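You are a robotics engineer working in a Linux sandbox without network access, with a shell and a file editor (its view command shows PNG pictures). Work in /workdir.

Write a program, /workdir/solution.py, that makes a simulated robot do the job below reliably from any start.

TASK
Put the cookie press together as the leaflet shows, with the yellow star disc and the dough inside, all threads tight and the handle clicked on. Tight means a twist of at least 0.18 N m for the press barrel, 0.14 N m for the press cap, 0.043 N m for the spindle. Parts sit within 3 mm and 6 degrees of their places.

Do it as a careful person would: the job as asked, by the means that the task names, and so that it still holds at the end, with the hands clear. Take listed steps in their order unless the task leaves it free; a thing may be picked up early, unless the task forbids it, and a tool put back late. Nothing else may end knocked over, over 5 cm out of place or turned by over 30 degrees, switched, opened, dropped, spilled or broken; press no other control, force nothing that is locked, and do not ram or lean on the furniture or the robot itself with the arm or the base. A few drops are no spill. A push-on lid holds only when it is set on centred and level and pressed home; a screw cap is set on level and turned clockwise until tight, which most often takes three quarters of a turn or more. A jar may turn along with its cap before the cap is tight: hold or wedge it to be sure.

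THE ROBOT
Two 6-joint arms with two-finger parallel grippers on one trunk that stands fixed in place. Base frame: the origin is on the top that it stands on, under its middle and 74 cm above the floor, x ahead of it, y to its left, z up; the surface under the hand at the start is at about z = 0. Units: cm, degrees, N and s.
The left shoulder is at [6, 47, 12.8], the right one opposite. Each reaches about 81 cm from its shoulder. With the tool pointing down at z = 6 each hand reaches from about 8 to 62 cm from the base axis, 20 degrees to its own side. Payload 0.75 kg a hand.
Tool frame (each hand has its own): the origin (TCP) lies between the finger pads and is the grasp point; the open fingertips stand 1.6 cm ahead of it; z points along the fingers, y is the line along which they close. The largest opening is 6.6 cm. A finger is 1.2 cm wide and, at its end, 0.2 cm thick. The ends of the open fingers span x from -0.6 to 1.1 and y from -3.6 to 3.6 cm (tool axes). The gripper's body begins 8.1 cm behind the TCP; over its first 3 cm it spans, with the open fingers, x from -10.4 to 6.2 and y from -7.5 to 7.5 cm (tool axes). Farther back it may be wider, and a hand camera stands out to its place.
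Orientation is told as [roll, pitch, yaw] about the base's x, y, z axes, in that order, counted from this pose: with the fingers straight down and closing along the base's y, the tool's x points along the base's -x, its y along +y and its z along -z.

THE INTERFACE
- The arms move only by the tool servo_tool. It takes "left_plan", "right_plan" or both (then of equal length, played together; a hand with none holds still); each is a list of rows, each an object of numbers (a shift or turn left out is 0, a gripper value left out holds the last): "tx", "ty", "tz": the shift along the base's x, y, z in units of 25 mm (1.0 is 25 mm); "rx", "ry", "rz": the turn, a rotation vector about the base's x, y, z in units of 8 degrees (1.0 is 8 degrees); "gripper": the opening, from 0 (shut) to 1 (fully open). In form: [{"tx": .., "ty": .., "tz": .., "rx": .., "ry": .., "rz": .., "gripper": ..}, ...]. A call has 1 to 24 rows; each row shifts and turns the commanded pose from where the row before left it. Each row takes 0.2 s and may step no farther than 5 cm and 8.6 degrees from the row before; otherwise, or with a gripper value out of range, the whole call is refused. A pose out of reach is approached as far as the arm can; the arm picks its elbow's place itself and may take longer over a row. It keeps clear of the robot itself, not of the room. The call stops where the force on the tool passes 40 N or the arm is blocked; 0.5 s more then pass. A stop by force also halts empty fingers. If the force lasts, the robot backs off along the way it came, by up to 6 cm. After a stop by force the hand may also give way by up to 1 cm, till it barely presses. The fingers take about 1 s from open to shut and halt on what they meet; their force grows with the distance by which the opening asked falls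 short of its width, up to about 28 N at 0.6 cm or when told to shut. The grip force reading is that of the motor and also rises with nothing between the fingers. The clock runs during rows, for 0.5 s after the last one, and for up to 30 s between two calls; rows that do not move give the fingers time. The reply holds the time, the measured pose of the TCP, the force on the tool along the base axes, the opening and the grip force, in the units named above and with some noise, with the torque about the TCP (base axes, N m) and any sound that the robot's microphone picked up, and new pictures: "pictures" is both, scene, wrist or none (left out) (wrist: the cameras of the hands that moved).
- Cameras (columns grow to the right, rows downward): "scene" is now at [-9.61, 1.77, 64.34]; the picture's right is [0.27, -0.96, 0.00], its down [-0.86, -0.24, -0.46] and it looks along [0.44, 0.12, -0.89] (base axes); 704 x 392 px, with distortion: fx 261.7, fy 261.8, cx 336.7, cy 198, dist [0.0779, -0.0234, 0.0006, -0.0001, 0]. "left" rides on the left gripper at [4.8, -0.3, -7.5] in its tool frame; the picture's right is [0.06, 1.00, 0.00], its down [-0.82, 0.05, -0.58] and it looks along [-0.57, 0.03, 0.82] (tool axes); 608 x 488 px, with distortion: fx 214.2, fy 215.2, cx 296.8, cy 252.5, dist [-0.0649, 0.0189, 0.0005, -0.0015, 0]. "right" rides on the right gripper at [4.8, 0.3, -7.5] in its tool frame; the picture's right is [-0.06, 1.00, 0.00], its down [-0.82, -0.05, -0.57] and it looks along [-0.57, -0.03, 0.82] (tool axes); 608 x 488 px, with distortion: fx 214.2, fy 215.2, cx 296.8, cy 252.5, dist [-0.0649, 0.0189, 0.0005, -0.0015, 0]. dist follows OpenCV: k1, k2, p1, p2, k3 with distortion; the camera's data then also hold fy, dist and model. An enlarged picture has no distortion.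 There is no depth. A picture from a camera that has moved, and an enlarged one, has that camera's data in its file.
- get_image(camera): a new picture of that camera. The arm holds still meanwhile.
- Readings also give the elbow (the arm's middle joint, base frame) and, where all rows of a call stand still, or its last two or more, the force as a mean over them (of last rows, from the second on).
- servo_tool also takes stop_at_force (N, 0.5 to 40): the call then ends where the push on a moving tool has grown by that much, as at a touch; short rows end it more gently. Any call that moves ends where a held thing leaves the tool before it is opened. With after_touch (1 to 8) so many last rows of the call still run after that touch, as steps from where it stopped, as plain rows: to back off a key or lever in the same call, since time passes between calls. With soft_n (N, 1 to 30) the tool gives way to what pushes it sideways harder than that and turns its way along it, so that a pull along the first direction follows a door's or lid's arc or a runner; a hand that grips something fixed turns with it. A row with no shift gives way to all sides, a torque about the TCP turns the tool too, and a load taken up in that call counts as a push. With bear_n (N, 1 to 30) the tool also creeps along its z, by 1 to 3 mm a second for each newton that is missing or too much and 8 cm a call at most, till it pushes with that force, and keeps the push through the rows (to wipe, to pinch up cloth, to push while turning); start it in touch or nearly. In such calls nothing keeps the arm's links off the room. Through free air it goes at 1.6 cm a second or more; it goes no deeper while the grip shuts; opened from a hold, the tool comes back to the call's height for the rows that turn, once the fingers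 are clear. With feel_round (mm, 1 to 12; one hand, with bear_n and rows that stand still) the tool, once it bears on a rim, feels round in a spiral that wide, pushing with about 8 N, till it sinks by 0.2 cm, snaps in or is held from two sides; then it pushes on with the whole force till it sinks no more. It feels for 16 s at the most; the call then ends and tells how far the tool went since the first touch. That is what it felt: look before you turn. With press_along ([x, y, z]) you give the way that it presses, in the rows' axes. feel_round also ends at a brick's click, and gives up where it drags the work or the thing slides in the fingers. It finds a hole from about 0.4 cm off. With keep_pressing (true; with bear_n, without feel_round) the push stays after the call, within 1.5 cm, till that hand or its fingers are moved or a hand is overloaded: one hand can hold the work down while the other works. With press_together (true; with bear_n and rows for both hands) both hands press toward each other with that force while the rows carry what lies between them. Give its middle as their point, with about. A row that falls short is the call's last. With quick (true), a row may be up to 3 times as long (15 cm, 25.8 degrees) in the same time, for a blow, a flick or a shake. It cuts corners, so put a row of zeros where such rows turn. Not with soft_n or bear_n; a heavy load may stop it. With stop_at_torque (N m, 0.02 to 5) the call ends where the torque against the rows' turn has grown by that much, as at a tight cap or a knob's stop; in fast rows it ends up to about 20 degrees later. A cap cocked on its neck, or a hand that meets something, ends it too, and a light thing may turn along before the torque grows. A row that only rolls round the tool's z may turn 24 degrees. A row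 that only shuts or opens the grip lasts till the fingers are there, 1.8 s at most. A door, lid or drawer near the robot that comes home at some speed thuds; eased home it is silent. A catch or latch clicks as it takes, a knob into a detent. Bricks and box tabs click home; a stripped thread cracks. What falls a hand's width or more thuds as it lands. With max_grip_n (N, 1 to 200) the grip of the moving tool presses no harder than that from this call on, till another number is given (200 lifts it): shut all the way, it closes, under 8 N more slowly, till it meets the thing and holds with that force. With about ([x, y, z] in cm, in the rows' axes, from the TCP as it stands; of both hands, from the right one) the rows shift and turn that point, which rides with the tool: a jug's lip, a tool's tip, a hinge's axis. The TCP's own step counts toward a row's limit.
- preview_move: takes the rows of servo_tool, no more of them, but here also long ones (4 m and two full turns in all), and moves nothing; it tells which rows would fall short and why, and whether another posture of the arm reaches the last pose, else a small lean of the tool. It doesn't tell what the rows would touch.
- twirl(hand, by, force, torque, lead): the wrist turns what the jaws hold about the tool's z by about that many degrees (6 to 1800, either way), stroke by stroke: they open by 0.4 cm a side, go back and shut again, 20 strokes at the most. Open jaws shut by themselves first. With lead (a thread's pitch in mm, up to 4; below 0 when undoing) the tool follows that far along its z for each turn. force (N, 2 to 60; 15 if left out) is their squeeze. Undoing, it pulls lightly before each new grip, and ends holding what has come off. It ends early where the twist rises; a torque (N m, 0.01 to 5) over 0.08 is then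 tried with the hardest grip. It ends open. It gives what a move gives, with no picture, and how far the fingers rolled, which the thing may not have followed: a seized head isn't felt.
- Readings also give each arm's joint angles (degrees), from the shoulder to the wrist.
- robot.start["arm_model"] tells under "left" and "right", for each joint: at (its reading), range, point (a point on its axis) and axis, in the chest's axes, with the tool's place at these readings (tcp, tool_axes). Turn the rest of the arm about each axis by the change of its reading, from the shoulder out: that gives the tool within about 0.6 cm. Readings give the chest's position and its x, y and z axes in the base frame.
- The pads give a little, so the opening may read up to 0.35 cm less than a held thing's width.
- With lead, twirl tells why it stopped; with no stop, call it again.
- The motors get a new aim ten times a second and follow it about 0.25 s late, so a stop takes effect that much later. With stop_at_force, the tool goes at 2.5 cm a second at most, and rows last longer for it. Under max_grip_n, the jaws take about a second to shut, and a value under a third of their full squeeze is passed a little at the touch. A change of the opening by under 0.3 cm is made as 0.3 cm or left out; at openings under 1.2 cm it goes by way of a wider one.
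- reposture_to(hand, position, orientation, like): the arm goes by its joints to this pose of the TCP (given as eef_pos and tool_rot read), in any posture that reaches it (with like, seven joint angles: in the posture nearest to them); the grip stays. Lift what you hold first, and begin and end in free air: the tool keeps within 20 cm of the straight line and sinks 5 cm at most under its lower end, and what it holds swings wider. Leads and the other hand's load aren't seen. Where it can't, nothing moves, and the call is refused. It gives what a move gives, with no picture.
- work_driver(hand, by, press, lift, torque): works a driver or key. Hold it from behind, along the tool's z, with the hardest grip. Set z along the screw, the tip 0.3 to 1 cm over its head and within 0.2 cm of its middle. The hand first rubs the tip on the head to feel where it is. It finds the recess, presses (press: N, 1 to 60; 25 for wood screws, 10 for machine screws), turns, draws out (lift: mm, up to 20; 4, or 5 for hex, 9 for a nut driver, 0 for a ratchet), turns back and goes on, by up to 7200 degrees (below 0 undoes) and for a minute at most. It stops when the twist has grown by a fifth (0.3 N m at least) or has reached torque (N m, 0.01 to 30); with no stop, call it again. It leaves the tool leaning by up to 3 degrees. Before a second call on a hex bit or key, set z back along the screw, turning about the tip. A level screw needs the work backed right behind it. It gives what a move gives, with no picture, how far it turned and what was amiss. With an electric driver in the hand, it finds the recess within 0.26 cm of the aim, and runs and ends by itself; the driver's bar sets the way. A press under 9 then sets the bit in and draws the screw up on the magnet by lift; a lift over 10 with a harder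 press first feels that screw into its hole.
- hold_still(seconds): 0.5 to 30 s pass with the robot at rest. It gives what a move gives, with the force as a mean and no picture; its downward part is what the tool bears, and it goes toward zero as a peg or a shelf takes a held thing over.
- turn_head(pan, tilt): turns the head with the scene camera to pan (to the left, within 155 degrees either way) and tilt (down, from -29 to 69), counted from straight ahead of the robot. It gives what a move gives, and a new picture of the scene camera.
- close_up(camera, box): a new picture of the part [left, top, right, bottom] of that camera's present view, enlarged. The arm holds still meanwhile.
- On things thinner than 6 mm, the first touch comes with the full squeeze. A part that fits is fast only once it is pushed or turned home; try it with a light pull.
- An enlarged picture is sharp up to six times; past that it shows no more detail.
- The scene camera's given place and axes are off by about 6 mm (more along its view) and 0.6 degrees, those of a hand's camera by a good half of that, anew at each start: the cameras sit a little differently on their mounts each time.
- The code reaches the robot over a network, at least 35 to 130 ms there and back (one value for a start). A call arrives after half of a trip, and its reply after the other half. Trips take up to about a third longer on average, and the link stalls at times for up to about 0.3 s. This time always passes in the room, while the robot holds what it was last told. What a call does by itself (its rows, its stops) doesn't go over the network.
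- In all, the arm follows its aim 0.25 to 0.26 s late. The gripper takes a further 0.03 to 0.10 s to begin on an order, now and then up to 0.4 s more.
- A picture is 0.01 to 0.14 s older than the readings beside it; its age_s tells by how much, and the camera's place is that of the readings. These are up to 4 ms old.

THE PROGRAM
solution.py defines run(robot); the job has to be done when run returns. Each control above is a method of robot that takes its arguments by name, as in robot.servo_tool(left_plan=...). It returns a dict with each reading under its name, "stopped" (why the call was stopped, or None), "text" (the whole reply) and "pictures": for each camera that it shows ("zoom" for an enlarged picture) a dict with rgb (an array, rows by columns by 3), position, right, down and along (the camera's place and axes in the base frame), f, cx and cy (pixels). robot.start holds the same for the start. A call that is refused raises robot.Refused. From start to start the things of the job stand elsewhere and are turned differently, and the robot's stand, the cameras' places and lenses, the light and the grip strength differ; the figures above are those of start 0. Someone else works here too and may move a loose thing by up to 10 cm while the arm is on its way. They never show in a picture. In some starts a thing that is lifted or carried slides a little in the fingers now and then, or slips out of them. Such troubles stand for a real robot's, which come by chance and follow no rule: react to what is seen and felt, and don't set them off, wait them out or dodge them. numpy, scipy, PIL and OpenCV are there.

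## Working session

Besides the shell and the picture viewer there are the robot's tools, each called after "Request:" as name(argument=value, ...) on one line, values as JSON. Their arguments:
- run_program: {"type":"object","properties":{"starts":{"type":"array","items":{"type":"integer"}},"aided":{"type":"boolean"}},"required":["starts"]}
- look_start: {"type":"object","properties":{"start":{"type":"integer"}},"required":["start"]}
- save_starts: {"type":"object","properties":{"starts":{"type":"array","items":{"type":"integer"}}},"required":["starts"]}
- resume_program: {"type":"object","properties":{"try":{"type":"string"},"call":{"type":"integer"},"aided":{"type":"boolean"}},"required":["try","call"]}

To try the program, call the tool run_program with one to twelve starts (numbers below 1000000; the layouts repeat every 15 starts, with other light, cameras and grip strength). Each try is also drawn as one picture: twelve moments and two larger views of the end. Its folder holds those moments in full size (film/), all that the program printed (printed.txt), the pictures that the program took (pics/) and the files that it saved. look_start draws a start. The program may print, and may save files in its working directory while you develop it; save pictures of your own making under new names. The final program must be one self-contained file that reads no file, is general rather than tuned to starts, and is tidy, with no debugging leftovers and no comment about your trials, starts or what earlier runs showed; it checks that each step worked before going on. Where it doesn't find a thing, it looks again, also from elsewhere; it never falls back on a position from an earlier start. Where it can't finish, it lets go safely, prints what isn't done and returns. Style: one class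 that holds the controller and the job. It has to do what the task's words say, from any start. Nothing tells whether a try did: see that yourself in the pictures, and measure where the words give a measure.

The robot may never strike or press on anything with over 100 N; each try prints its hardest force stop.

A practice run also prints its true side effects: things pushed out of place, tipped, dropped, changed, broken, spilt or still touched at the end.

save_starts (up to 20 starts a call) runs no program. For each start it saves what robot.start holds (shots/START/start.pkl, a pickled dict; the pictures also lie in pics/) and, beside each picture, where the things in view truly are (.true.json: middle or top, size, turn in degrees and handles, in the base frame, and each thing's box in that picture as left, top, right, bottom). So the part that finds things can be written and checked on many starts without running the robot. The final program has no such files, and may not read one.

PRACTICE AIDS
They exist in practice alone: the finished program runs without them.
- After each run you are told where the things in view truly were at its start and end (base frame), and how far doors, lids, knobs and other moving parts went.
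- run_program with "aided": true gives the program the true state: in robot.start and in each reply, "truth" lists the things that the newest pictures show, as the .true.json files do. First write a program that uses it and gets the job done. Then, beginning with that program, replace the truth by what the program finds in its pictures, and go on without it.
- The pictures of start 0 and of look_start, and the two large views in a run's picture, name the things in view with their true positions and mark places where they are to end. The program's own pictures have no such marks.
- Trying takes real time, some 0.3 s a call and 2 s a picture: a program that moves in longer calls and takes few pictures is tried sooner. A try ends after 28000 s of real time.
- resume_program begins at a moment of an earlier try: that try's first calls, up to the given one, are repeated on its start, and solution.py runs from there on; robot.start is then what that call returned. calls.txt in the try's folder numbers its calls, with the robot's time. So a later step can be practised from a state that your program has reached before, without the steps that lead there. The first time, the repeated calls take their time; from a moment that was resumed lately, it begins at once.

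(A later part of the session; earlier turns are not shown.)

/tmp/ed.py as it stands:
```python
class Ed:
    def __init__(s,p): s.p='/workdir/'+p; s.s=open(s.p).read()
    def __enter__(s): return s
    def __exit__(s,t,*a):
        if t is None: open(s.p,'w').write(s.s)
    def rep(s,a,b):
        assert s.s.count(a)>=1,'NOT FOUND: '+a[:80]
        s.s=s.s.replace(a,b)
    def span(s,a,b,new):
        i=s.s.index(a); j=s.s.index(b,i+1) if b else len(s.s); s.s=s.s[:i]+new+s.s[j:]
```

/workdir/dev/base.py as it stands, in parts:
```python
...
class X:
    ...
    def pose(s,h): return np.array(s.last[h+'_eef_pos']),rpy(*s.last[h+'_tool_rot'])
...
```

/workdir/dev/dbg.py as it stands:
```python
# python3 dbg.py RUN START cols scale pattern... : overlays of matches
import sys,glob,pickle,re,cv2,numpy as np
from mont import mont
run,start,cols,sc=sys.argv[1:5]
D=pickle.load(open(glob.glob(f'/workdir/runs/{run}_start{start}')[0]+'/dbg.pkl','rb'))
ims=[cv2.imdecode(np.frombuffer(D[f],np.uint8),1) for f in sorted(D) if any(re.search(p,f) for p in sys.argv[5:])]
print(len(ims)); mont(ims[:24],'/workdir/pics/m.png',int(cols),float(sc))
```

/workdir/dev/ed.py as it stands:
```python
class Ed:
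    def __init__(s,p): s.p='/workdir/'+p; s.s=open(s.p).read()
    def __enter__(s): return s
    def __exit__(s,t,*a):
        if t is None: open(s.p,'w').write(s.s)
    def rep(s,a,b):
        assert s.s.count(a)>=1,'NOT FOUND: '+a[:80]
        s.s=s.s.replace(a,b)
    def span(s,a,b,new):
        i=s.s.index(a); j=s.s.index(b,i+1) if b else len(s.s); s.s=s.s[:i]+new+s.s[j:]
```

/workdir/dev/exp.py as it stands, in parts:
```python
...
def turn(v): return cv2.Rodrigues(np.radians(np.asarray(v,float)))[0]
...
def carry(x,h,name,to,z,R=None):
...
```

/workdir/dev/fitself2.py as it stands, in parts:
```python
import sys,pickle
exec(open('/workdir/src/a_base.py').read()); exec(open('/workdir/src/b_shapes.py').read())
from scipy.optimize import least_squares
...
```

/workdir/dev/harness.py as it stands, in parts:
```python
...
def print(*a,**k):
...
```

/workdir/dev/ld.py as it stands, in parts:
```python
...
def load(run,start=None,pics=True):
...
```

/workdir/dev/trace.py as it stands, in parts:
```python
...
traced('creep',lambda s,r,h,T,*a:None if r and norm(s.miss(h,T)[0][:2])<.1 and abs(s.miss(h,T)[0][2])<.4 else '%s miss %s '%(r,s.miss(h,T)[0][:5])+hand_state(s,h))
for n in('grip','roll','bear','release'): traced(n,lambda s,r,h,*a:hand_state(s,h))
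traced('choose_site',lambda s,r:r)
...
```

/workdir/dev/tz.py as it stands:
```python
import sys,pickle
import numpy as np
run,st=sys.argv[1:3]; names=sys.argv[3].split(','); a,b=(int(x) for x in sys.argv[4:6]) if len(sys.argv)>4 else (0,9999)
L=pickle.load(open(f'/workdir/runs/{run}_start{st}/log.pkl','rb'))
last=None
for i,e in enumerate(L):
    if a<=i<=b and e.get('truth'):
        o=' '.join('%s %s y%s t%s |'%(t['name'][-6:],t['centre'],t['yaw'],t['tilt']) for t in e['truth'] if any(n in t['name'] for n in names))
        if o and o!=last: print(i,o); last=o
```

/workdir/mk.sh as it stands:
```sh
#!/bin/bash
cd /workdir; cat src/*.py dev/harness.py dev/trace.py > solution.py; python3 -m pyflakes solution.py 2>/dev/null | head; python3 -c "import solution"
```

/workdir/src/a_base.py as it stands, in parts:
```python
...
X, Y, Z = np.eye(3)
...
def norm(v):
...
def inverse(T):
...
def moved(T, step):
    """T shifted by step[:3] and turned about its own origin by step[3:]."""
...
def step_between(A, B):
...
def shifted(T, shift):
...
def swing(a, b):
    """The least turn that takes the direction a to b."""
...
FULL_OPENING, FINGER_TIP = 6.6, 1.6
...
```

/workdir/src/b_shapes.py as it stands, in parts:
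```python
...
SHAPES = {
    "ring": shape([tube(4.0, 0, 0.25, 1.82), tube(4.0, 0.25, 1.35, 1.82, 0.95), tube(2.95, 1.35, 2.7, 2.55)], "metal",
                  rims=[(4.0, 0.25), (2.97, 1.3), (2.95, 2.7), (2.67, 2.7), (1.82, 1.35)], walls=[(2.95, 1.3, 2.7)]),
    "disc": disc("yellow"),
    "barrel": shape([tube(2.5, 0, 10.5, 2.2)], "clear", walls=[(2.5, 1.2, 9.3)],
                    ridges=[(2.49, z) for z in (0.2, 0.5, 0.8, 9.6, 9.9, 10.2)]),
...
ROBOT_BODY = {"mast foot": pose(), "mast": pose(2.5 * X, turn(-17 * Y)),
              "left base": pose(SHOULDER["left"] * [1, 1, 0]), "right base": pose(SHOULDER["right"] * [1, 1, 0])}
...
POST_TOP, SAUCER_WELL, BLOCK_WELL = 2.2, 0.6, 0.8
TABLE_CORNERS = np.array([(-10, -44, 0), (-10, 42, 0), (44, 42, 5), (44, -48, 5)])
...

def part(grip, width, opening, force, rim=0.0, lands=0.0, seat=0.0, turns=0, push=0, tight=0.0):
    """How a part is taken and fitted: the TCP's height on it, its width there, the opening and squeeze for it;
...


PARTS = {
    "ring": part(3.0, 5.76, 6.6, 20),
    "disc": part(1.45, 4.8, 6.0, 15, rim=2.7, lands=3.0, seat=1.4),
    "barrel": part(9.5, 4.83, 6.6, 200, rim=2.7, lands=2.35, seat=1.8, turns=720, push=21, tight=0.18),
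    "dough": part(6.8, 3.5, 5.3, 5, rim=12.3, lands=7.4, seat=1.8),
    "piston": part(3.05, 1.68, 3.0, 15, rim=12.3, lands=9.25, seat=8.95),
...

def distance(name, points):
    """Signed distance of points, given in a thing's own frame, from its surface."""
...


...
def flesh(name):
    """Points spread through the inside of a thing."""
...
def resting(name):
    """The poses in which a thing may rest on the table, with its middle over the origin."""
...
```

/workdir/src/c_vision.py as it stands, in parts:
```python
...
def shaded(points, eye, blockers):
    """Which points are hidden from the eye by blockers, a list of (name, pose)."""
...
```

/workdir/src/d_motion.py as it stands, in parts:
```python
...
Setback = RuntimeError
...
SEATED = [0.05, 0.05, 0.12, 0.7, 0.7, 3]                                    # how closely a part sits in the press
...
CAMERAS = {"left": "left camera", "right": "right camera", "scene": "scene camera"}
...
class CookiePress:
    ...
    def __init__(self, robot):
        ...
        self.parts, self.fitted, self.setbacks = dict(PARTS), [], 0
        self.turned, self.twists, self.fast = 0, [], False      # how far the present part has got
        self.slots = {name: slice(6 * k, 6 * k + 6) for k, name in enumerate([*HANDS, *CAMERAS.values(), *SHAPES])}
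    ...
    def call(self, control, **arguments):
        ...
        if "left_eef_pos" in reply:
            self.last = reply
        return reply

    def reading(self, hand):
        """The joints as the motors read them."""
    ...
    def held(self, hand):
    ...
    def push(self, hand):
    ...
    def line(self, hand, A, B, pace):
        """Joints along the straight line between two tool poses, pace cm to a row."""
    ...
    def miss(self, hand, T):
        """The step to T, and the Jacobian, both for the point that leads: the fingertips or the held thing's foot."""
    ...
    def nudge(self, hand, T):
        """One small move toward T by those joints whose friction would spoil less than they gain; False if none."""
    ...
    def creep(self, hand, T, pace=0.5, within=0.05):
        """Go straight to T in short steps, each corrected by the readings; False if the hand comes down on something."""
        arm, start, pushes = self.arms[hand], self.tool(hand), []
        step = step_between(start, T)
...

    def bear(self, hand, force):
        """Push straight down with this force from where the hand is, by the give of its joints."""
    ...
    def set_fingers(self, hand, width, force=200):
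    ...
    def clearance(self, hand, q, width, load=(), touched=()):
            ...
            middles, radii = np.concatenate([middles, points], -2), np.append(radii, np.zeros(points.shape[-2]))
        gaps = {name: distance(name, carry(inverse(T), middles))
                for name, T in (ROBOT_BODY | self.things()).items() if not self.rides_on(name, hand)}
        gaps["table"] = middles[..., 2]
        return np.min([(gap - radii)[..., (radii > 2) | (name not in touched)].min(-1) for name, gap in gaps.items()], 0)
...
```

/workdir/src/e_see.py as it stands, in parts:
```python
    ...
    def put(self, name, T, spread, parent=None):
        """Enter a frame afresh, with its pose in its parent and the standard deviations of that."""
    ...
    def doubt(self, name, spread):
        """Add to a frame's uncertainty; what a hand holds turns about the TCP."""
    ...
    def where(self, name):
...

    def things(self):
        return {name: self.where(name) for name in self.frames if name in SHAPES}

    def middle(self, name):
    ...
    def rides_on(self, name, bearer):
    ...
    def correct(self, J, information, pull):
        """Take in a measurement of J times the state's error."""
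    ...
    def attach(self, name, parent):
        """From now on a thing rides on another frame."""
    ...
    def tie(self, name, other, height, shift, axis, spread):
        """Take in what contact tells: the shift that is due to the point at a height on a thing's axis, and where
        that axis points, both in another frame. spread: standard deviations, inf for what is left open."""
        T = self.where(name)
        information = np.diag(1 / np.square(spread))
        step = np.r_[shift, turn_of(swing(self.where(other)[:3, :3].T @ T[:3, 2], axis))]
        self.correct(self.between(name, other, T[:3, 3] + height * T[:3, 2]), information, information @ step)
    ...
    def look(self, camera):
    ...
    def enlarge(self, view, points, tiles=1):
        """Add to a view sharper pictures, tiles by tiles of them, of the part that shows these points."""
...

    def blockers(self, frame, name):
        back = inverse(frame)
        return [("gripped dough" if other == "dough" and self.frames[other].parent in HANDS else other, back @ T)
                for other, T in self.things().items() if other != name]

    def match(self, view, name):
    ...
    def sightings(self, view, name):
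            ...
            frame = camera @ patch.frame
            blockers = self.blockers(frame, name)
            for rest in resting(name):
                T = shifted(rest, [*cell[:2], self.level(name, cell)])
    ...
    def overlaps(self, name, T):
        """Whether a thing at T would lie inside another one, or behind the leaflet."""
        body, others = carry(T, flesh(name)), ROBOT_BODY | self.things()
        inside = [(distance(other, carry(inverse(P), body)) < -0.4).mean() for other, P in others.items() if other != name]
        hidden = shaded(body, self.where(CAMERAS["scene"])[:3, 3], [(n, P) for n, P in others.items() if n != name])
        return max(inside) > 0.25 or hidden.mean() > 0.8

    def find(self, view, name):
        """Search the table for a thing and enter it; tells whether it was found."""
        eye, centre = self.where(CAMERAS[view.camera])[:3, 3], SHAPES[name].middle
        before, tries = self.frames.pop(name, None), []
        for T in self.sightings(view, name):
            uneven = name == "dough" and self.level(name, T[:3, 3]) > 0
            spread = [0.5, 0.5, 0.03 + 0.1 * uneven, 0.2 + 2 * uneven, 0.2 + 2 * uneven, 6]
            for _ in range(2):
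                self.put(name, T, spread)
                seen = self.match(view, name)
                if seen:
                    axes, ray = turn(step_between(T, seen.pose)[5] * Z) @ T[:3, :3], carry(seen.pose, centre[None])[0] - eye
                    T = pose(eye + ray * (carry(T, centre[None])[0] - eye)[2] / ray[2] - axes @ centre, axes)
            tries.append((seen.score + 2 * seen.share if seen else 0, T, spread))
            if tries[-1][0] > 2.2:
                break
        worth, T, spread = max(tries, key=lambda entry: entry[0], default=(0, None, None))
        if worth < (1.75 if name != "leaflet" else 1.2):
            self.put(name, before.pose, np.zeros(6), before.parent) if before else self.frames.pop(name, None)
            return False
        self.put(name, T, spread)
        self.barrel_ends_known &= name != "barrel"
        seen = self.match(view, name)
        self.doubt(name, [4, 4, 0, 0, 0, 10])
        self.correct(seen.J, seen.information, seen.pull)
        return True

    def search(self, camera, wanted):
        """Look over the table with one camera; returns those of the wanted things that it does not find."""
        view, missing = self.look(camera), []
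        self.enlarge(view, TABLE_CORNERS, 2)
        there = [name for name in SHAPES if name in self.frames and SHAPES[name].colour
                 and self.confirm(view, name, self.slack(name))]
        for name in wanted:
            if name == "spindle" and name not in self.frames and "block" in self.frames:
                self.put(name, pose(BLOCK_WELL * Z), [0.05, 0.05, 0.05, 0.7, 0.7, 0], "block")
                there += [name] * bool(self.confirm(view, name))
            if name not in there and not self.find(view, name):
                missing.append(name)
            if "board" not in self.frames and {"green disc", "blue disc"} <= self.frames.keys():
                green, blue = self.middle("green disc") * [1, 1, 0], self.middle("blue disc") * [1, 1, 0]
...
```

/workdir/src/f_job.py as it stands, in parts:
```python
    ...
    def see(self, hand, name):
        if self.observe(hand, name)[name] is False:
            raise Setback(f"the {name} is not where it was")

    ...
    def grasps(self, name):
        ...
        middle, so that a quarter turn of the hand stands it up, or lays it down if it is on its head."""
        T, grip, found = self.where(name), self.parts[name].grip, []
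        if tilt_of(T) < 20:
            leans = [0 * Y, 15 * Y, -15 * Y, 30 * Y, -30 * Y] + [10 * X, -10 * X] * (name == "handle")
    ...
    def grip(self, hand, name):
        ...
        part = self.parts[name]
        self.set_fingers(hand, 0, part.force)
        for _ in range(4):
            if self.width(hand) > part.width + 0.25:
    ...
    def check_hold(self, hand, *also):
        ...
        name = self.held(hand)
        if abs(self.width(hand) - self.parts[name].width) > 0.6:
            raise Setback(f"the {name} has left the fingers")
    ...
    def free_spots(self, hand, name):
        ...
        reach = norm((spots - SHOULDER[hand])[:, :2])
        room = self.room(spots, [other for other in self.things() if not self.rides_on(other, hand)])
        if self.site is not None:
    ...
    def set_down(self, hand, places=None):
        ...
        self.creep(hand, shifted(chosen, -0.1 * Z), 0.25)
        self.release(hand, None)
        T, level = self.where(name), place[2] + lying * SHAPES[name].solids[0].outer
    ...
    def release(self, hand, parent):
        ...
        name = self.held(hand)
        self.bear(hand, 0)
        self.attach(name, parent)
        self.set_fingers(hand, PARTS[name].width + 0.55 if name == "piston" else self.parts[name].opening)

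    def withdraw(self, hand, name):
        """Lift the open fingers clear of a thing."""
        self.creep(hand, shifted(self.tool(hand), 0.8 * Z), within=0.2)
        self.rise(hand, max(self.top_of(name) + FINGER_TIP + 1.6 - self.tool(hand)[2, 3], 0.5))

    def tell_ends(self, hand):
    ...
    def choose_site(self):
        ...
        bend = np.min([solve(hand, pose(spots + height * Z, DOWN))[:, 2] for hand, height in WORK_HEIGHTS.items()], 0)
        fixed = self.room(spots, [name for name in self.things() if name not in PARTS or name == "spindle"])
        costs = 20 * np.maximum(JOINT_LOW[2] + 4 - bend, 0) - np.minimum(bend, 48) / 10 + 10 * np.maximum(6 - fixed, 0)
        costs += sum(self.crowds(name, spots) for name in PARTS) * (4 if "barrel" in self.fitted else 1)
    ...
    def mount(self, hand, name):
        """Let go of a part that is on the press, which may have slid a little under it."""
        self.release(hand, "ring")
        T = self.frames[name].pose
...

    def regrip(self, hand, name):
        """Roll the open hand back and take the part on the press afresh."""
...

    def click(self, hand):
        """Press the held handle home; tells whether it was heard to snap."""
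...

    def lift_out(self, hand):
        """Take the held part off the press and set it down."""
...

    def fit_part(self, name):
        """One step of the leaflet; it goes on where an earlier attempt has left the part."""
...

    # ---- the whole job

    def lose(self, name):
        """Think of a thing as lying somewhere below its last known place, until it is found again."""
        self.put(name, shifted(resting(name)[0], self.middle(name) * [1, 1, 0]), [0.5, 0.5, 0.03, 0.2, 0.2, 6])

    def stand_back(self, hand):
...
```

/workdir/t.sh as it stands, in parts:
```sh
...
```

```bash
cd /workdir/dev; sed -i "s#^L=pickle.load.*#from ld import load; L=load(run,st,False)#" tz.py; python3 tz.py 042 4 star 155 200; python3 tz.py 042 5 star 150 175; ../t.sh 042 5 150 161; cat tr.py; python3 tr.py 042 2 645 650; python3 tr.py 042 4 161 170; python3 ld.py 042 4 3 0.7 163 164 174; ls ../runs/042_start4/film
```

```text
155 r disc [1.3, 20.6, 2.4] y-69.0 t0 |
162 r disc [1.3, 20.7, 3.9] y-69.0 t0 |
166 r disc [12.4, -2.5, 3.0] y3.0 t93 |
167 r disc [12.2, -2.6, 3.0] y-52.0 t90 |
168 r disc [12.2, -2.6, 3.0] y-51.0 t90 |
169 r disc [29.8, 37.8, 24.7] y11.0 t90 |
170 r disc [21.1, 47.0, 26.8] y32.0 t90 |
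189 r disc [29.9, 33.0, 21.0] y-160.0 t89 |
190 r disc [30.3, 24.2, 16.9] y-88.0 t89 |
197 r disc [21.1, 46.7, 26.3] y-42.0 t89 |
198 r disc [21.1, 46.7, 26.3] y-43.0 t89 |
199 r disc [15.9, 20.3, 16.3] y142.0 t87 |
200 r disc [15.9, 20.2, 16.3] y143.0 t87 |
150 r disc [-0.8, 22.1, 2.4] y-71.0 t0 |
156 r disc [-0.8, 22.4, 4.2] y-71.0 t0 |
160 r disc [6.1, 11.5, 0.2] y-56.0 t0 |
#155 grip(left,disc) tcp [-0.13 22.12 3.8] j6 137 F 0 tw -0.04 w 4.72 
#158 observe(left,disc) blu+ dis+ | disc err [0.73 -0.07 0.] tilt 0.4/0 inhand [-0. 0.02 0.13] [-0.51 -0.19] 
#158 take(disc) 
 #160 servo_tool: stopped in row 15 (left hand): the held thing left the tool; the commanded pose is now the measured one
Setback: stopped in row 15 (left hand): the held thing left the tool; the commanded pose is now the measured one.
#161 lose(disc) 
# python3 tr.py RUN START a b : readings of calls a..b
import sys; from ld import *
L=load(sys.argv[1],sys.argv[2],False); a,b=map(int,sys.argv[3:5])
for i in range(a,min(b+1,len(L))):
    e=L[i]; h='left' if 'left_plan' in e['kw'] else 'right' if 'right_plan' in e['kw'] else None
    if h and e['name']=='servo_tool':
        R=e['kw'][h+'_plan']; d=np.array([[r.get(k,0) for k in('tx','ty','tz')] for r in R]).sum(0)*2.5
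        print(i,len(R),d.round(2),e[h+'_eef_pos'],'F',e[h+'_contact_force'],'T',e[h+'_wrist_torque'],'w',e[h+'_gripper_width'],e['stopped'] or '')
    else: print(i,e['name'])
645 8 [-0.   -0.   -0.05] [11.62, -1.11, 14.94] F [-3.4, -9.7, 29.5] T [-0.16, -0.03, 0.04] w 2.21 
646 6 [-0.   -0.   -0.04] [11.68, -1.08, 14.89] F [-1.6, 0.0, 34.7] T [-0.62, -0.23, 0.07] w 2.18 
647 5 [-0.19  0.51  1.12] [11.69, -1.03, 14.89] F [-3.5, -12.1, 20.5] T [-0.09, -0.1, 0.05] w 2.18 
648 2 [0. 0. 0.] [11.64, -1.07, 14.93] F [-1.3, -8.5, -3.2] T [0.34, -0.1, 0.0] w 3.78 
649 reposture_to
650 3 [0.02 0.14 1.95] [11.65, -1.1, 14.93] F [-0.9, -7.3, -0.7] T [0.25, -0.07, -0.03] w 3.78 
161 2 [0. 0. 0.] [1.53, 20.93, 3.61] F [-0.2, -3.3, -0.4] T [0.19, 0.12, 0.05] w 4.75 
162 4 [-0.05 -0.32  1.98] [1.47, 20.92, 5.07] F [0.8, -0.4, -8.0] T [-0.28, -0.04, -0.06] w 4.75 
163 get_image
164 close_up
165 preview_move
166 22 [ 10.94 -23.02   0.28] [12.02, -2.12, 5.29] F [-0.5, 3.5, -1.6] T [-0.22, -0.05, -0.01] w 1.78 stopped in row 22 (left hand): the held thing left the tool; the commanded pose is now the measured one
167 reposture_to
168 preview_move
169 24 [17.23 40.39 21.46] [29.47, 37.73, 27.14] F [7.8, -3.1, 5.5] T [-0.01, -0.25, 0.06] w 0.31 
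170 9 [-8.56  9.01  1.65] [20.83, 46.73, 29.22] F [5.1, -0.9, 6.4] T [-0.04, -0.26, 0.0] w 0.31 
00_0s.png
01_58s.png
02_96s.png
03_154s.png
04_206s.png
05_326s.png
06_398s.png
07_455s.png
08_468s.png
09_578s.png
10_591s.png
11_653s.png
```

View /workdir/runs/042_start4/film.png

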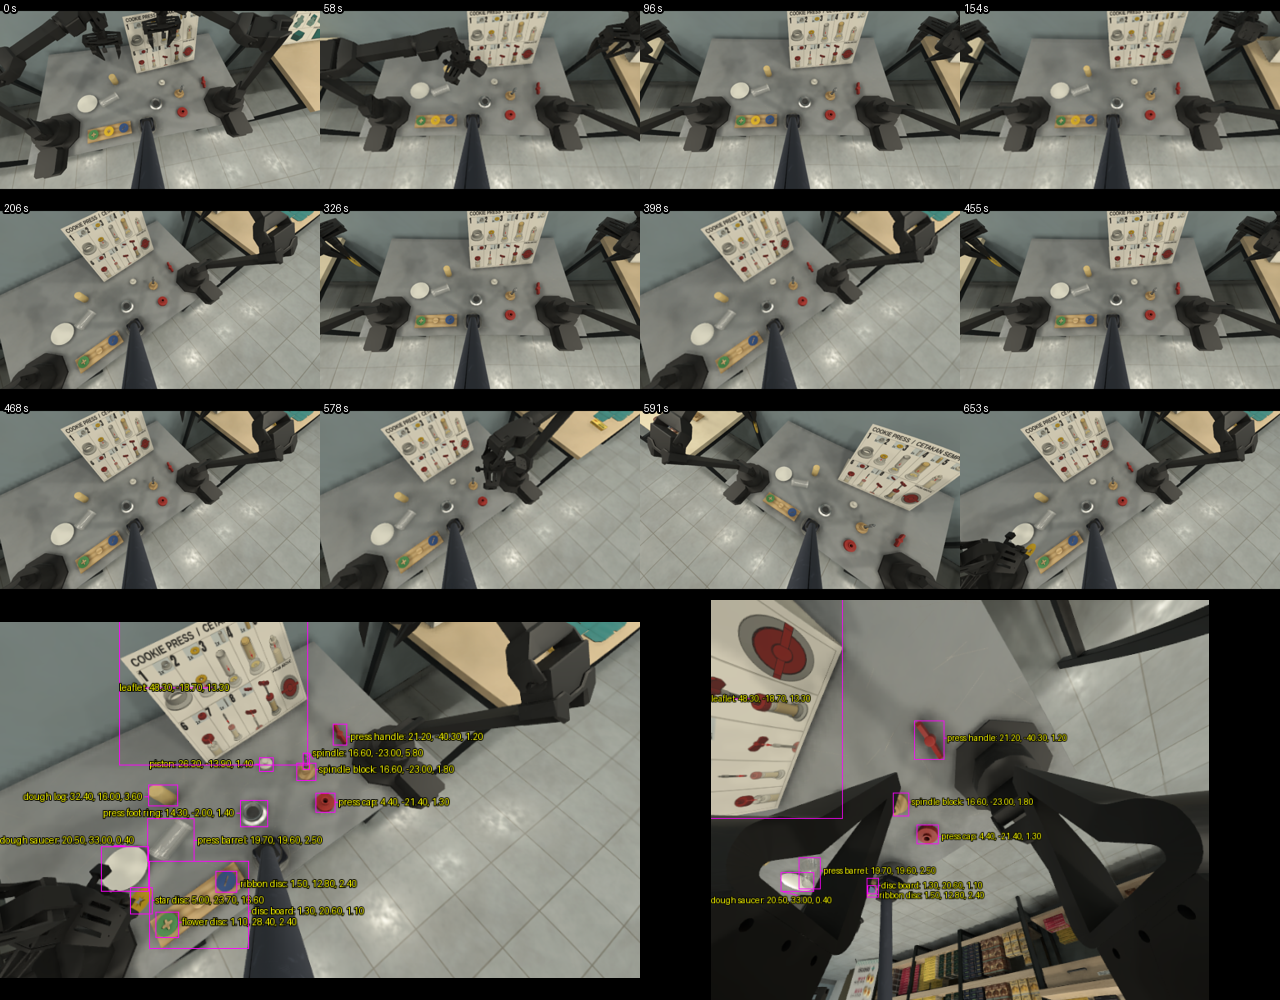

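```bash
cd /workdir; cat > ih.sh <<'E'
#!/bin/bash
grep inhand /workdir/runs/$1_start$2/trace.txt | sed -E 's/^(#[0-9]+).*\| ([a-z]+) err[^|]*inhand/\1 \2/; s/ +/ /g; s/\[ /[/g; s/ \]/]/g' | awk '{ if ($2!=l) printf "\n"; l=$2; printf "%s; ", $0}'; echo
E
chmod +x ih.sh; ./ih.sh 042 5; ./ih.sh 042 4; python3 - <<'E'
import sys; sys.path.insert(0,'/workdir/dev')
from ld import *
L=load('042',2,False)
for i in (646,647,648): print(L[i]['right_joint angles'],L[i]['right_tool_rot'],L[i].get('joint',[0,0,0])[1:3])
print(L[648]['text'][-420:])
print([(j['range']) for j in L[0]['arm_model']['right']['joints']] if 'joints' in L[0]['arm_model']['right'] else L[0]['arm_model']['right'])
L=load('042',5,False)
print(L[160]['text'][:300], L[160]['left_gripper_width'])
E
```

```text
#100 ring [-0.01 -0. -0.07] [0.13 -0.04] ; #104 ring [-0.01 -0. -0.06] [0.18 -0.07] ; 
#158 disc [-0. 0.02 0.13] [-0.51 -0.19] ; #190 disc [-0.01 0.01 0.21] [0.1 -0.1] ; #195 disc [-0.02 0.01 0.22] [0.09 -0.12] ; #207 disc [-0.02 0.01 0.22] [0.05 -0.15] ; 
#293 barrel [-3.95 0.03 -1.9] [-50.05 0.29] ; #297 barrel [-3.95 0.02 -1.93] [-50.05 0.29] ; #340 barrel [-0.02 0.01 -0.06] [0.48 -0.16] ; #346 barrel [-0.02 0.01 -0.06] [0.52 -0.14] ; #358 barrel [-0.01 0.01 -0.06] [0.55 -0.14] ; 
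#458 dough [-0.09 -0. 0.15] [-0.11 0.03] ; #465 dough [-0.08 -0. 0.2] [-0.21 0.01] ; #479 dough [-0.08 -0. 0.23] [-0.17 0.01] ; 
#535 piston [0.07 -0. 0.01] [-0.09 0.05] ; #542 piston [0.07 -0. -0.] [-0.03 0.08] ; #553 piston [0.07 -0. 0.01] [-0.02 0.1] ; 
#626 cap [-0.01 -0. -0.11] [0.15 0.09] ; #632 cap [-0.01 -0. -0.1] [0.03 0.14] ; #643 cap [-0.02 -0. -0.1] [-0.02 0.18] ; 
#748 spindle [-0.07 -0.01 -0.09] [0.1 0.2] ; #755 spindle [-0.05 -0.01 -0.08] [0.23 0.18] ; #767 spindle [-0.05 -0. -0.08] [0.37 0.17] ; 
#898 handle [0.08 0. 0.02] [-0.31 -0.06] ; #905 handle [0.08 0. 0.02] [-0.35 -0.14] ; #921 handle [0.08 0. 0.03] [-0.46 -0.16] ; 

#114 ring [0. 0. 0.] [-0.63 0.02] ; #118 ring [0. 0. 0.] [-0.56 0.03] ; 
#164 disc [0.09 0.02 0.08] [1.03 -0.05] ; 
[82.5, 19.8, 0.0, 78.2, 1.1, 79.7, 163.2] [-0.3, 2.5, -80.9] (array([ 81.95990879,  22.07199393,  79.77193883,   0.88470579,
        79.45526909, 163.8495781 ]), array([ 82.51675867,  19.78256031,  78.22540721,   1.01730476,
        79.68304515, 163.24818568]))
[82.5, 20.1, 0.0, 77.7, 1.0, 80.1, 163.7] [-0.4, 2.2, -81.4] (array([ 82.27868674,  21.61779548,  78.29874629,   0.89605257,
        79.95417132, 163.8495781 ]), array([ 82.51561644,  20.10023964,  77.73064088,   1.00855632,
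        80.16741471, 163.75306167]))
[82.6, 20.1, 0.0, 77.6, 1.0, 80.4, 163.8] [-0.4, 2.1, -81.4] [0, 0]
2.6, 20.1, 0.0, 77.6, 1.0, 80.4, 163.8]
right_elbow: [8.1, -31.2, 38.9]
right hand out of reach, approached as far as the arm can: row 1 (row 1: the arm can't take that pose from this posture; short by 0.0 cm and 3.0 degrees)
right joints allow a turn about the tool's z of: [10.0, -330.0]
chest position: [-0.02, -0.02, 12.81]
chest axes: [[1.0, 0.0, 0.0], [0.0, 1.0, 0.0], [0.0, 0.0, 1.0]]
head pan, tilt: [-0.1, 68.7]
{'at': [42.3, 13.05, 0.0, 75.39, -0.07, 92.31, 41.95], 'range': [[-175.0, 175.0], [-104.0, 70.0], [0.0, 0.0], [2.0, 178.0], [-175.0, 175.0], [-105.0, 126.0], [-175.0, 175.0]], 'point': [[6.0, -47.0, -4.8], [6.0, -47.0, 0.0], [6.0, -47.0, 0.0], [15.3, -38.54, 27.88], [30.09, -25.08, 28.43], [37.48, -18.35, 28.7], [37.39, -18.45, 18.23]], 'axis': [[0.0, 0.0, 1.0], [-0.673, 0.7396, 0.0], [0.0, 0.0, 0.0], [-0.673, 0.7396, 0.0], [0.7393, 0.6728, 0.0272], [-0.673, 0.7396, -0.0013], [-0.0089, -0.0098, -0.9999]], 'slides': [False, False, False, False, False, False, False], 'tcp': [37.31, -18.55, 8.73], 'tool_axes': [[-1.0, -0.0052, 0.0082], [-0.0053, 0.9999, -0.0098], [-0.0081, -0.0098, -0.9999]]}
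time_s: 164.4
left_eef_pos: [6.94, 9.12, 7.02]
left_tool_rot: [-3.1, -0.9, 138.0]
left_contact_force: [-0.3, -0.1, 0.1]
left_wrist_torque: [-0.05, 0.0, -0.02]
left_gripper_width: 2.27
left_grip_force: 0.0
left_joint angles: [89.4, 12.4, 0.0, 105.1, -1.7, 65.4, -131.9]
left_elbow: [6.1, 34.7, 40.81]
 2.27
```

```bash
cd /workdir/dev; ../t.sh 042 2 615 639; python3 dbg.py 042 2 4 1.0 '06(2|3|60|66).*_(cap|ring|barrel)'
```

```text
#618 creep(right,0) True miss [-0.17 -0.01 -0.19 1.1 0.1] tcp [12.69 -2.14 16.5] j6 -149 F -4 tw -0.01 w 2.24 
#622 observe(right,ring,barrel,cap) dis! blu+ blo+ rin+ bar+ cap+ | ring err [0. -0.08 -0.02] tilt 0.0/0 | barrel err [0. -0.07 0.02] tilt 0.1/0 | cap err [0.06 -0.04 0.01] tilt 1.0/1 inhand [-0.08 0.01 -0.11] [-0.23 -0.19] 
#639 creep(right,0) True miss [0.05 -0.15 -0.43 -1. -0.26] tcp [12.51 -2.13 15.14] j6 -149 F 24 tw -0.02 w 2.21 
9
```

View /workdir/pics/m.png

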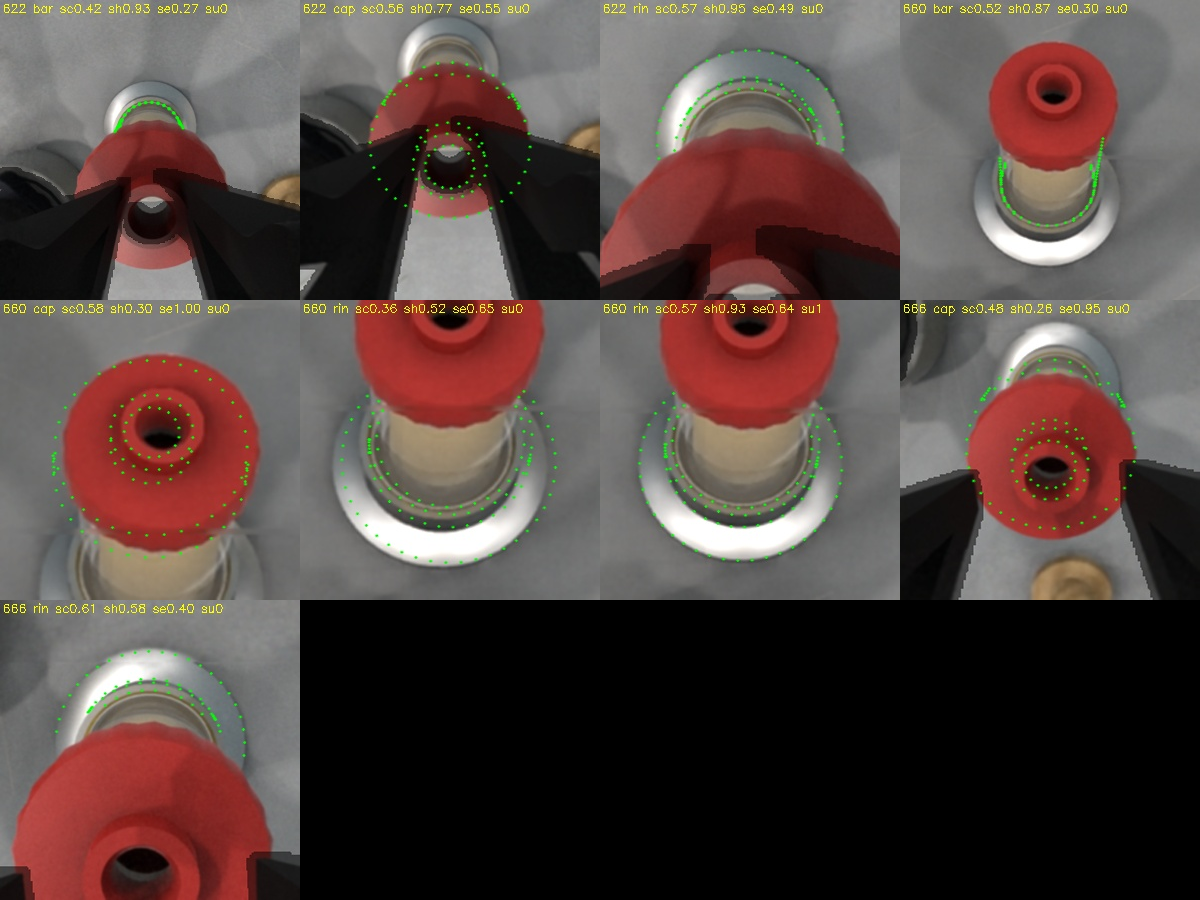

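```bash
cd /workdir/dev; python3 - <<'E'
from ed import Ed
with Ed('src/d_motion.py') as e:
    e.rep('''            self.last = reply
''','''            self.last = reply
        self.clicked |= any(line.startswith("heard") and ("snap" in line or "click" in line) for line in reply["text"].split("\\n"))
''')
    e.rep("self.turned, self.twists, self.fast = 0, [], False      # how far the present part has got","self.turned, self.twists, self.clicked, self.fast = 0, [], False, False      # how far the present part has got")
    e.span("        arm, start, pushes = self.arms[hand]","    def bear(",'''        arm, start = self.arms[hand], self.tool(hand)
        step = step_between(start, T)
        count = int(norm(step[:3]) / pace) + 1
        free = [(max(self.push(hand), 3), arm.sag)]        # push and sag for as long as the hand kept up
        for k in range(1, count + 6):
            if k >= count and norm(self.miss(hand, T)[0] * [1, 1, 0.4, 0.05, 0.05, 0]) < within:
                break
            aim = moved(start, step * min(k / count, 1))
            if not self.nudge(hand, aim) and k >= count:
                break
            if self.tool(hand)[2, 3] < aim[2, 3] + 0.12 or step[2] > -0.3:
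                free.append((self.push(hand), arm.sag))
            elif self.push(hand) > max(np.median([push for push, _ in free]), 2) + 8:
                arm.sag = free[max(len(free) - 2, 0)][1]
                return False
        arm.sag = free[-1][1]
        return True

''')
with Ed('src/e_see.py') as e:
    e.rep('''    def things(self):
        return {name: self.where(name) for name in self.frames if name in SHAPES}
''','''    def things(self, without=""):
        """The poses of all known things, but for a frame and what rides on it."""
        return {name: self.where(name) for name in self.frames if name in SHAPES and not self.rides_on(name, without)}

    def landmarks(self):
        """The known things that can be told in a picture and do not lie inside the press."""
        return [name for name in SHAPES if name in self.frames and SHAPES[name].colour
                and not (name in ("disc", "dough", "piston") and self.rides_on(name, "ring"))]
''')
    e.rep('''    def blockers(self, frame, name):
''','''    def blockers(self, frame, name, without=""):
''')
    e.rep("for other, T in self.things().items() if other != name]","for other, T in self.things(without).items() if other != name]")
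    e.rep('''for name in self.things()
                  if SHAPES[name].colour and name not in (*close, "leaflet", "barrel")}''','''for name in self.landmarks()
                  if name not in (*close, "leaflet", "barrel") and not ("ring" in close and self.rides_on(name, "ring"))}''')
    e.rep("            blockers = self.blockers(frame, name)\n","            blockers = self.blockers(frame, name, without=name)\n")
    e.span("        body, others = carry(T, flesh(name))","        return max(inside)",'''        body, others = carry(T, flesh(name)), (ROBOT_BODY | self.things(without=name)).items()
        inside = [(distance(other, carry(inverse(P), body)) < -0.4).mean() for other, P in others]
        hidden = shaded(body, self.where(CAMERAS["scene"])[:3, 3], others)
''')
    e.span("    def find(self",None,'''    def find(self, view, name):
        """Search the table for a thing and enter it; tells whether it was found."""
        eye, centre, tries = self.where(CAMERAS[view.camera])[:3, 3], SHAPES[name].middle, []
        for T in self.sightings(view, name):
            uneven = name == "dough" and self.level(name, T[:3, 3]) > 0
            spread = [0.5, 0.5, 0.03 + 0.1 * uneven, 0.2 + 2 * uneven, 0.2 + 2 * uneven, 6]
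            for _ in range(2):
                self.put(name, T, spread)
                seen = self.match(view, name)
                if seen:
                    axes, ray = turn(step_between(T, seen.pose)[5] * Z) @ T[:3, :3], carry(seen.pose, centre[None])[0] - eye
                    T = pose(eye + ray * (carry(T, centre[None])[0] - eye)[2] / ray[2] - axes @ centre, axes)
            tries.append((seen.score + 2 * seen.share if seen else 0, T, spread))
            if tries[-1][0] > 2.2:
                break
        worth, T, spread = max(tries, key=lambda entry: entry[0], default=(0, None, None))
        if worth < (1.75 if name != "leaflet" else 1.2):
            return False
        self.put(name, T, spread)
        self.barrel_ends_known &= name != "barrel"
        if seen := self.match(view, name):
            self.doubt(name, [4, 4, 0, 0, 0, 10])
            self.correct(seen.J, seen.information, seen.pull)
        return bool(seen)

    def lodged(self, view, name, bearer, height):
        """Enter a thing as standing in another one; tells whether it is seen there."""
        axes = self.where(name)[:3, :3] if name in self.frames else np.eye(3)
        self.put(name, pose(height * Z, self.where(bearer)[:3, :3].T @ swing(axes[:, 2], Z) @ axes), SEATED, bearer)
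        return bool(self.confirm(view, name, [0, 0, 0.4, 0, 0, 10]))

    def seek(self, view, name):
        """Look for a thing wherever it may be; where it is not found, what was known of it is kept."""
        frames, covariance = dict(self.frames), self.covariance.copy()
        if (name == "spindle" and "block" in frames and self.lodged(view, name, "block", BLOCK_WELL) or self.find(view, name)
                or name == self.due() and name in frames and self.lodged(view, name, "ring", PARTS[name].seat)):
            return True
        self.frames, self.covariance = frames, covariance
        return False

    def search(self, camera, wanted):
        """Look over the table with one camera; returns those of the wanted things that it does not find."""
        view, missing = self.look(camera), []
        self.enlarge(view, TABLE_CORNERS, 2)
        there = [name for name in self.landmarks() if self.confirm(view, name, self.slack(name))]
        for name in wanted:
            if name not in there and not self.seek(view, name):
                missing.append(name)
            if "board" not in self.frames and {"green disc", "blue disc"} <= self.frames.keys():
                green, blue = self.middle("green disc") * [1, 1, 0], self.middle("blue disc") * [1, 1, 0]
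                self.put("board", pose((green + blue) / 2, swing(X, green - blue)), np.zeros(6))
        return missing
''')
with Ed('src/d_motion.py') as e:
    e.rep('''        gaps = {name: distance(name, carry(inverse(T), middles))
                for name, T in (ROBOT_BODY | self.things()).items() if not self.rides_on(name, hand)}
''','''        gaps = {name: distance(name, carry(inverse(T), middles)) for name, T in (ROBOT_BODY | self.things(hand)).items()}
''')
with Ed('src/f_job.py') as e:
    e.rep("room = self.room(spots, [other for other in self.things() if not self.rides_on(other, hand)])","room = self.room(spots, self.things(without=hand))")
    e.rep('''        if self.observe(hand, name)[name] is False:
''','''        if self.observe(hand, *["ring"] * (self.frames[name].parent == "ring"), name)[name] is False:
''')
    e.rep('''        self.set_fingers(hand, 0, part.force)
''','''        self.set_fingers(hand, part.width - 0.9, part.force)
''')
    e.rep("self.parts[name].width) > 0.6:","self.parts[name].width) > 0.55:")
    e.rep('''        T, grip, found = self.where(name), self.parts[name].grip, []
''','''        T, found = self.where(name), []
        grip = 1.6 if name == "disc" and T[2, 3] < POST_TOP - 0.4 else self.parts[name].grip
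''')
    e.span("        self.release(hand, None)","    def withdraw(",'''        self.bear(hand, 0)
        self.attach(name, None)
        T, level = self.where(name), place[2] + lying * SHAPES[name].solids[0].outer
        self.doubt(name, [0.15, 0.15, 3, 30, 30, 2])
        self.tie(name, None, 0, (level - T[2, 3]) * Z, T[:3, 2] * [1, 1, 0] if lying else Z, [np.inf, np.inf, 0.03, 0.2, 0.2, np.inf])
        self.set_fingers(hand, self.parts[name].opening)
        self.withdraw(hand, name)

''')
    e.span('        self.release(hand, "ring")',"    def regrip(",'''        self.bear(hand, 0)
        T = inverse(self.where("ring")) @ self.where(name)
        self.doubt("ring", (0.1 + norm(T[:2, 3])) * np.array([1, 1, 0, 0, 0, 0]))
        height = max(T[2, 3], PARTS[name].seat) if not self.fast else PARTS[name].seat
        self.put(name, pose(height * Z, swing(T[:3, 2], Z) @ T[:3, :3]), SEATED, "ring")
        self.set_fingers(hand, PARTS[name].width + 0.55 if name == "piston" else PARTS[name].opening)

''')
    e.span("    def click(self","    def lift_out(",'''    def press_home(self, hand):
        """Push ever harder until a snap is heard, or the hand slides; tells whether it was heard."""
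        start = self.tool(hand)[2, 3]
        for force in range(8, 33, 3):
            if not self.clicked and self.tool(hand)[2, 3] > start - 0.45:
                self.bear(hand, force)
        return self.clicked

    def click(self, hand):
        """Press the handle home: as it is held, and failing that with the fingertips on its hub."""
        if not self.press_home(hand):
            self.mount(hand, "handle")
            self.withdraw(hand, "handle")
            self.set_fingers(hand, 0.8)
            self.see(hand, "handle")
            tool = self.tool(hand)
            hub = carry(self.where("handle"), (SHAPES["handle"].height + FINGER_TIP) * Z[None])[0]
            for gap in (0.5, -0.4):
                self.creep(hand, pose(hub + gap * Z, swing(tool[:3, 2], -Z) @ tool[:3, :3]), 0.25)
            self.press_home(hand)
            self.bear(hand, 0)
        return self.clicked

''')
    e.span("    def fit_part(self","    # ---- the whole job",'''    def due(self):
        return next((name for name in list(PARTS)[1:] if name not in self.fitted), None)

    def fasten(self, hand, name):
        """Screw or click the held part on. One that misses its thread comes out again; the barrel, then, was on its head."""
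        slid_in = name == "barrel" and not self.turned and self.height_on_press(name) < PARTS[name].seat + 0.25
        self.fast = not slid_in and (self.click(hand) if name == "handle" else self.screw(hand, name))
        if not self.fast and name != "handle":
            self.turned = 0
            self.lift_out(hand)
            if name == "barrel":
                self.turn_over(name)
        if not self.fast:
            raise Setback(f"the {name} does not take hold")

    def fit_part(self, name):
        """One step of the leaflet; it goes on where an earlier attempt has left the part."""
        part = PARTS[name]
        if self.rides_on(name, "ring"):
            hand = None if self.fast else self.reach(name)
        else:
            self.turned, self.twists, self.clicked, self.fast = 0, [], False, not (part.turns or name == "handle")
            self.prepare()
            hand = self.fetch(name)
            self.insert(hand, name)
        if not self.fast:
            self.fasten(hand, name)
        if hand and self.held(hand):
            self.mount(hand, name)
        if not self.in_place(name, hand):
            self.lose(name)
            raise Setback(f"the {name} is not in its place")
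        self.fitted.append(name)
        if part.turns:
            self.parts["ring"] = Record(**vars(part) | {"grip": part.seat + part.grip})

    def in_place(self, name, hand):
        """Whether the hand's camera, or else the head's, sees a part in its place in the press."""
        if hand:
            self.withdraw(hand, "ring")
            if self.observe(hand, "ring", name)[name]:
                return True
            self.park(hand)
        return self.observe("scene", "ring", name)[name]

''')
    e.rep('''        self.put(name, shifted(resting(name)[0], self.middle(name) * [1, 1, 0]), [0.5, 0.5, 0.03, 0.2, 0.2, 6])
''','''        T = self.where(name)
        self.put(name, pose(T[:3, 3] * [1, 1, 0], swing(T[:3, 2], Z) @ T[:3, :3]), [0.5, 0.5, 0.03, 0.2, 0.2, 6])
''')
with Ed('src/b_shapes.py') as e:
    e.rep('part(1.45, 4.8, 6.0, 15, rim=2.7, lands=3.0, seat=1.4)','part(1.15, 4.8, 6.0, 15, rim=3.0, lands=3.25, seat=1.4)')
with Ed('dev/trace.py') as e:
    e.rep("('grip','roll','bear','release')","('grip','roll','bear','mount')")
E
grep -n "lands" ../src/f_job.py; cd ..; ./mk.sh
```

```text
306:            bottom = part.lands - 0.5 * bool(part.turns or name == "handle")
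310:            if self.height_on_press(name) < part.lands + min(abs(part.rim - part.lands) / 2, 0.5) + 0.2 * (name == "disc"):
```

```bash
cd /workdir/dev; python3 - <<'E'
from ed import Ed
with Ed('src/b_shapes.py') as e:
    e.span("def part(","def distance(",'''def part(grip, width, opening, force, rim=0.0, entered=0.0, lands=0.0, seat=0.0, turns=0, push=0, tight=0.0):
    """How a part is taken and fitted: the TCP's height on it, its width there, the opening and squeeze for it;
    the heights of its underside at the rim, once it has entered, where it lands or is let go, and in its place;
    for a thread the degrees that it needs, the push that keeps the foot from turning, and the twist asked."""
    return Record(**locals())


PARTS = {
    "ring": part(3.0, 5.76, 6.6, 20),
    "disc": part(1.15, 4.8, 6.0, 15, 3.1, 3.5, 3.2, 1.4),
    "barrel": part(9.5, 4.85, 6.6, 200, 2.7, 2.52, 2.35, 1.8, turns=720, push=21, tight=0.18),
    "dough": part(6.8, 3.5, 5.3, 5, 12.3, 8.5, 7.4, 1.8),
    "piston": part(3.05, 1.68, 3.0, 15, 12.3, 9.9, 9.25, 8.95),
    "cap": part(3.4, 2.2, 3.8, 200, 12.3, 12.08, 11.9, 11.3, turns=720, push=20, tight=0.14),
    "spindle": part(8.6, 1.48, 3.0, 22, 13.9, 13.7, 13.5, 12.6, turns=1080, push=7, tight=0.043),
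    "handle": part(2.6, 2.1, 3.6, 200, 22.6, 22.05, 21.55, 21.45),
}


''')
with Ed('src/f_job.py') as e:
    e.rep('part.lands + min(abs(part.rim - part.lands) / 2, 0.5) + 0.2 * (name == "disc")','part.entered')
E
cd ..; ./mk.sh
```

```text
(no output)
```

Request:
run_program(starts=[0,1,3,4,6,7,8,9], aided=true)

```text
start 0: the simulator could not run this start; take another

start 1: the simulator could not run this start; take another

start 3: the program ran to its end; ended at 1405 s after 1122 calls; force stops 0; side effects: none; picture: runs/043_start3/film.png
truly, at the start (base frame, cm): press foot ring middle [18.4, -1.5, 1.4], turned 106.0 degrees; star disc middle [14.3, 19.5, 2.4], turned -66.0 degrees; dough log middle [21.5, 21.7, 2.0], turned 152.0 degrees; piston middle [2.3, -26.7, 1.4], turned 66.0 degrees; press barrel middle [30.1, 9.2, 2.5], turned -82.0 degrees; press cap middle [17.3, -34.0, 1.3], turned -45.0 degrees; spindle middle [19.5, -20.0, 5.8], turned -90.0 degrees; press handle middle [11.4, -14.2, 1.2], turned -115.0 degrees; leaflet middle [40.5, -32.3, 13.3], turned -72.0 degrees; spindle block middle [19.5, -20.0, 1.8], turned -90.0 degrees; ribbon disc middle [14.8, 11.7, 2.4], turned -46.0 degrees; disc board middle [14.3, 19.5, 1.1], turned -86.0 degrees; dough saucer middle [27.6, 32.9, 0.4], turned -87.0 degrees; flower disc middle [13.8, 27.3, 2.4], turned -86.0 degrees
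truly, at the end (base frame, cm): press foot ring middle [12.5, -0.9, 1.4], turned -176.0 degrees; star disc middle [12.4, -1.0, 1.6], turned 11.0 degrees; dough log middle [12.4, -0.9, 5.4], turned -123.0 degrees; piston middle [12.5, -0.8, 10.3], turned 149.0 degrees; press barrel middle [12.5, -0.9, 7.0], turned -24.0 degrees; press cap middle [12.5, -0.9, 12.6], turned 87.0 degrees; spindle middle [12.5, -0.9, 17.6], turned 15.0 degrees; press handle middle [12.5, -0.9, 22.6], turned -110.0 degrees; leaflet middle [40.5, -32.3, 13.3], turned -72.0 degrees; dough saucer middle [27.6, 32.9, 0.4], turned -87.0 degrees; flower disc middle [13.8, 27.3, 2.4], turned -86.0 degrees; spindle block middle [19.5, -20.0, 1.8], turned -90.0 degrees; disc board middle [14.3, 19.5, 1.1], turned -86.0 degrees; ribbon disc middle [14.8, 11.7, 2.4], turned -46.0 degrees
cpu 164 calls 1123

start 4: the simulator could not run this start; take another

start 6: the simulator could not run this start; take another

start 7: the simulator could not run this start; take another

start 8: the simulator could not run this start; take another

start 9: the simulator could not run this start; take another
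```

```bash
cd /workdir; for s in 0 1 3 4 6 7 8 9; do echo "== $s"; W=110 ./t.sh 043 $s | sed -E 's/#[0-9]+ fit_part.*//; s/insert\((left|right),/(/; s/true \[[^,]*,[^,]*,//' | uniq -c | sed -E 's/^ +1 //' | tr '\n' ' ' | sed -E 's/ +/ /g'; echo; done
```

```text
== 0

== 1

== 3
#129 (disc) height 3.18 3.4] #231 set_down(left) #289 (barrel) height 2.43 7.6] #410 set_down(left) #485 (dough) height 7.41 11.0] #568 (piston) height 9.28 10.7] #647 (cap) height 11.81 13.2] Setback: the press is not where it was. #821 set_down(left) #877 (spindle) height 13.14 18.6] #1038 set_down(right) #1103 (handle) height 21.62 22.7] #1109 servo_tool: heard: snap 
== 4

== 6

== 7

== 8

== 9
grep: /workdir/runs/043_start0/trace.txt: No such file or directory
grep: /workdir/runs/043_start1/trace.txt: No such file or directory
grep: /workdir/runs/043_start4/trace.txt: No such file or directory
grep: /workdir/runs/043_start6/trace.txt: No such file or directory
grep: /workdir/runs/043_start7/trace.txt: No such file or directory
grep: /workdir/runs/043_start8/trace.txt: No such file or directory
grep: /workdir/runs/043_start9/trace.txt: No such file or directory
```

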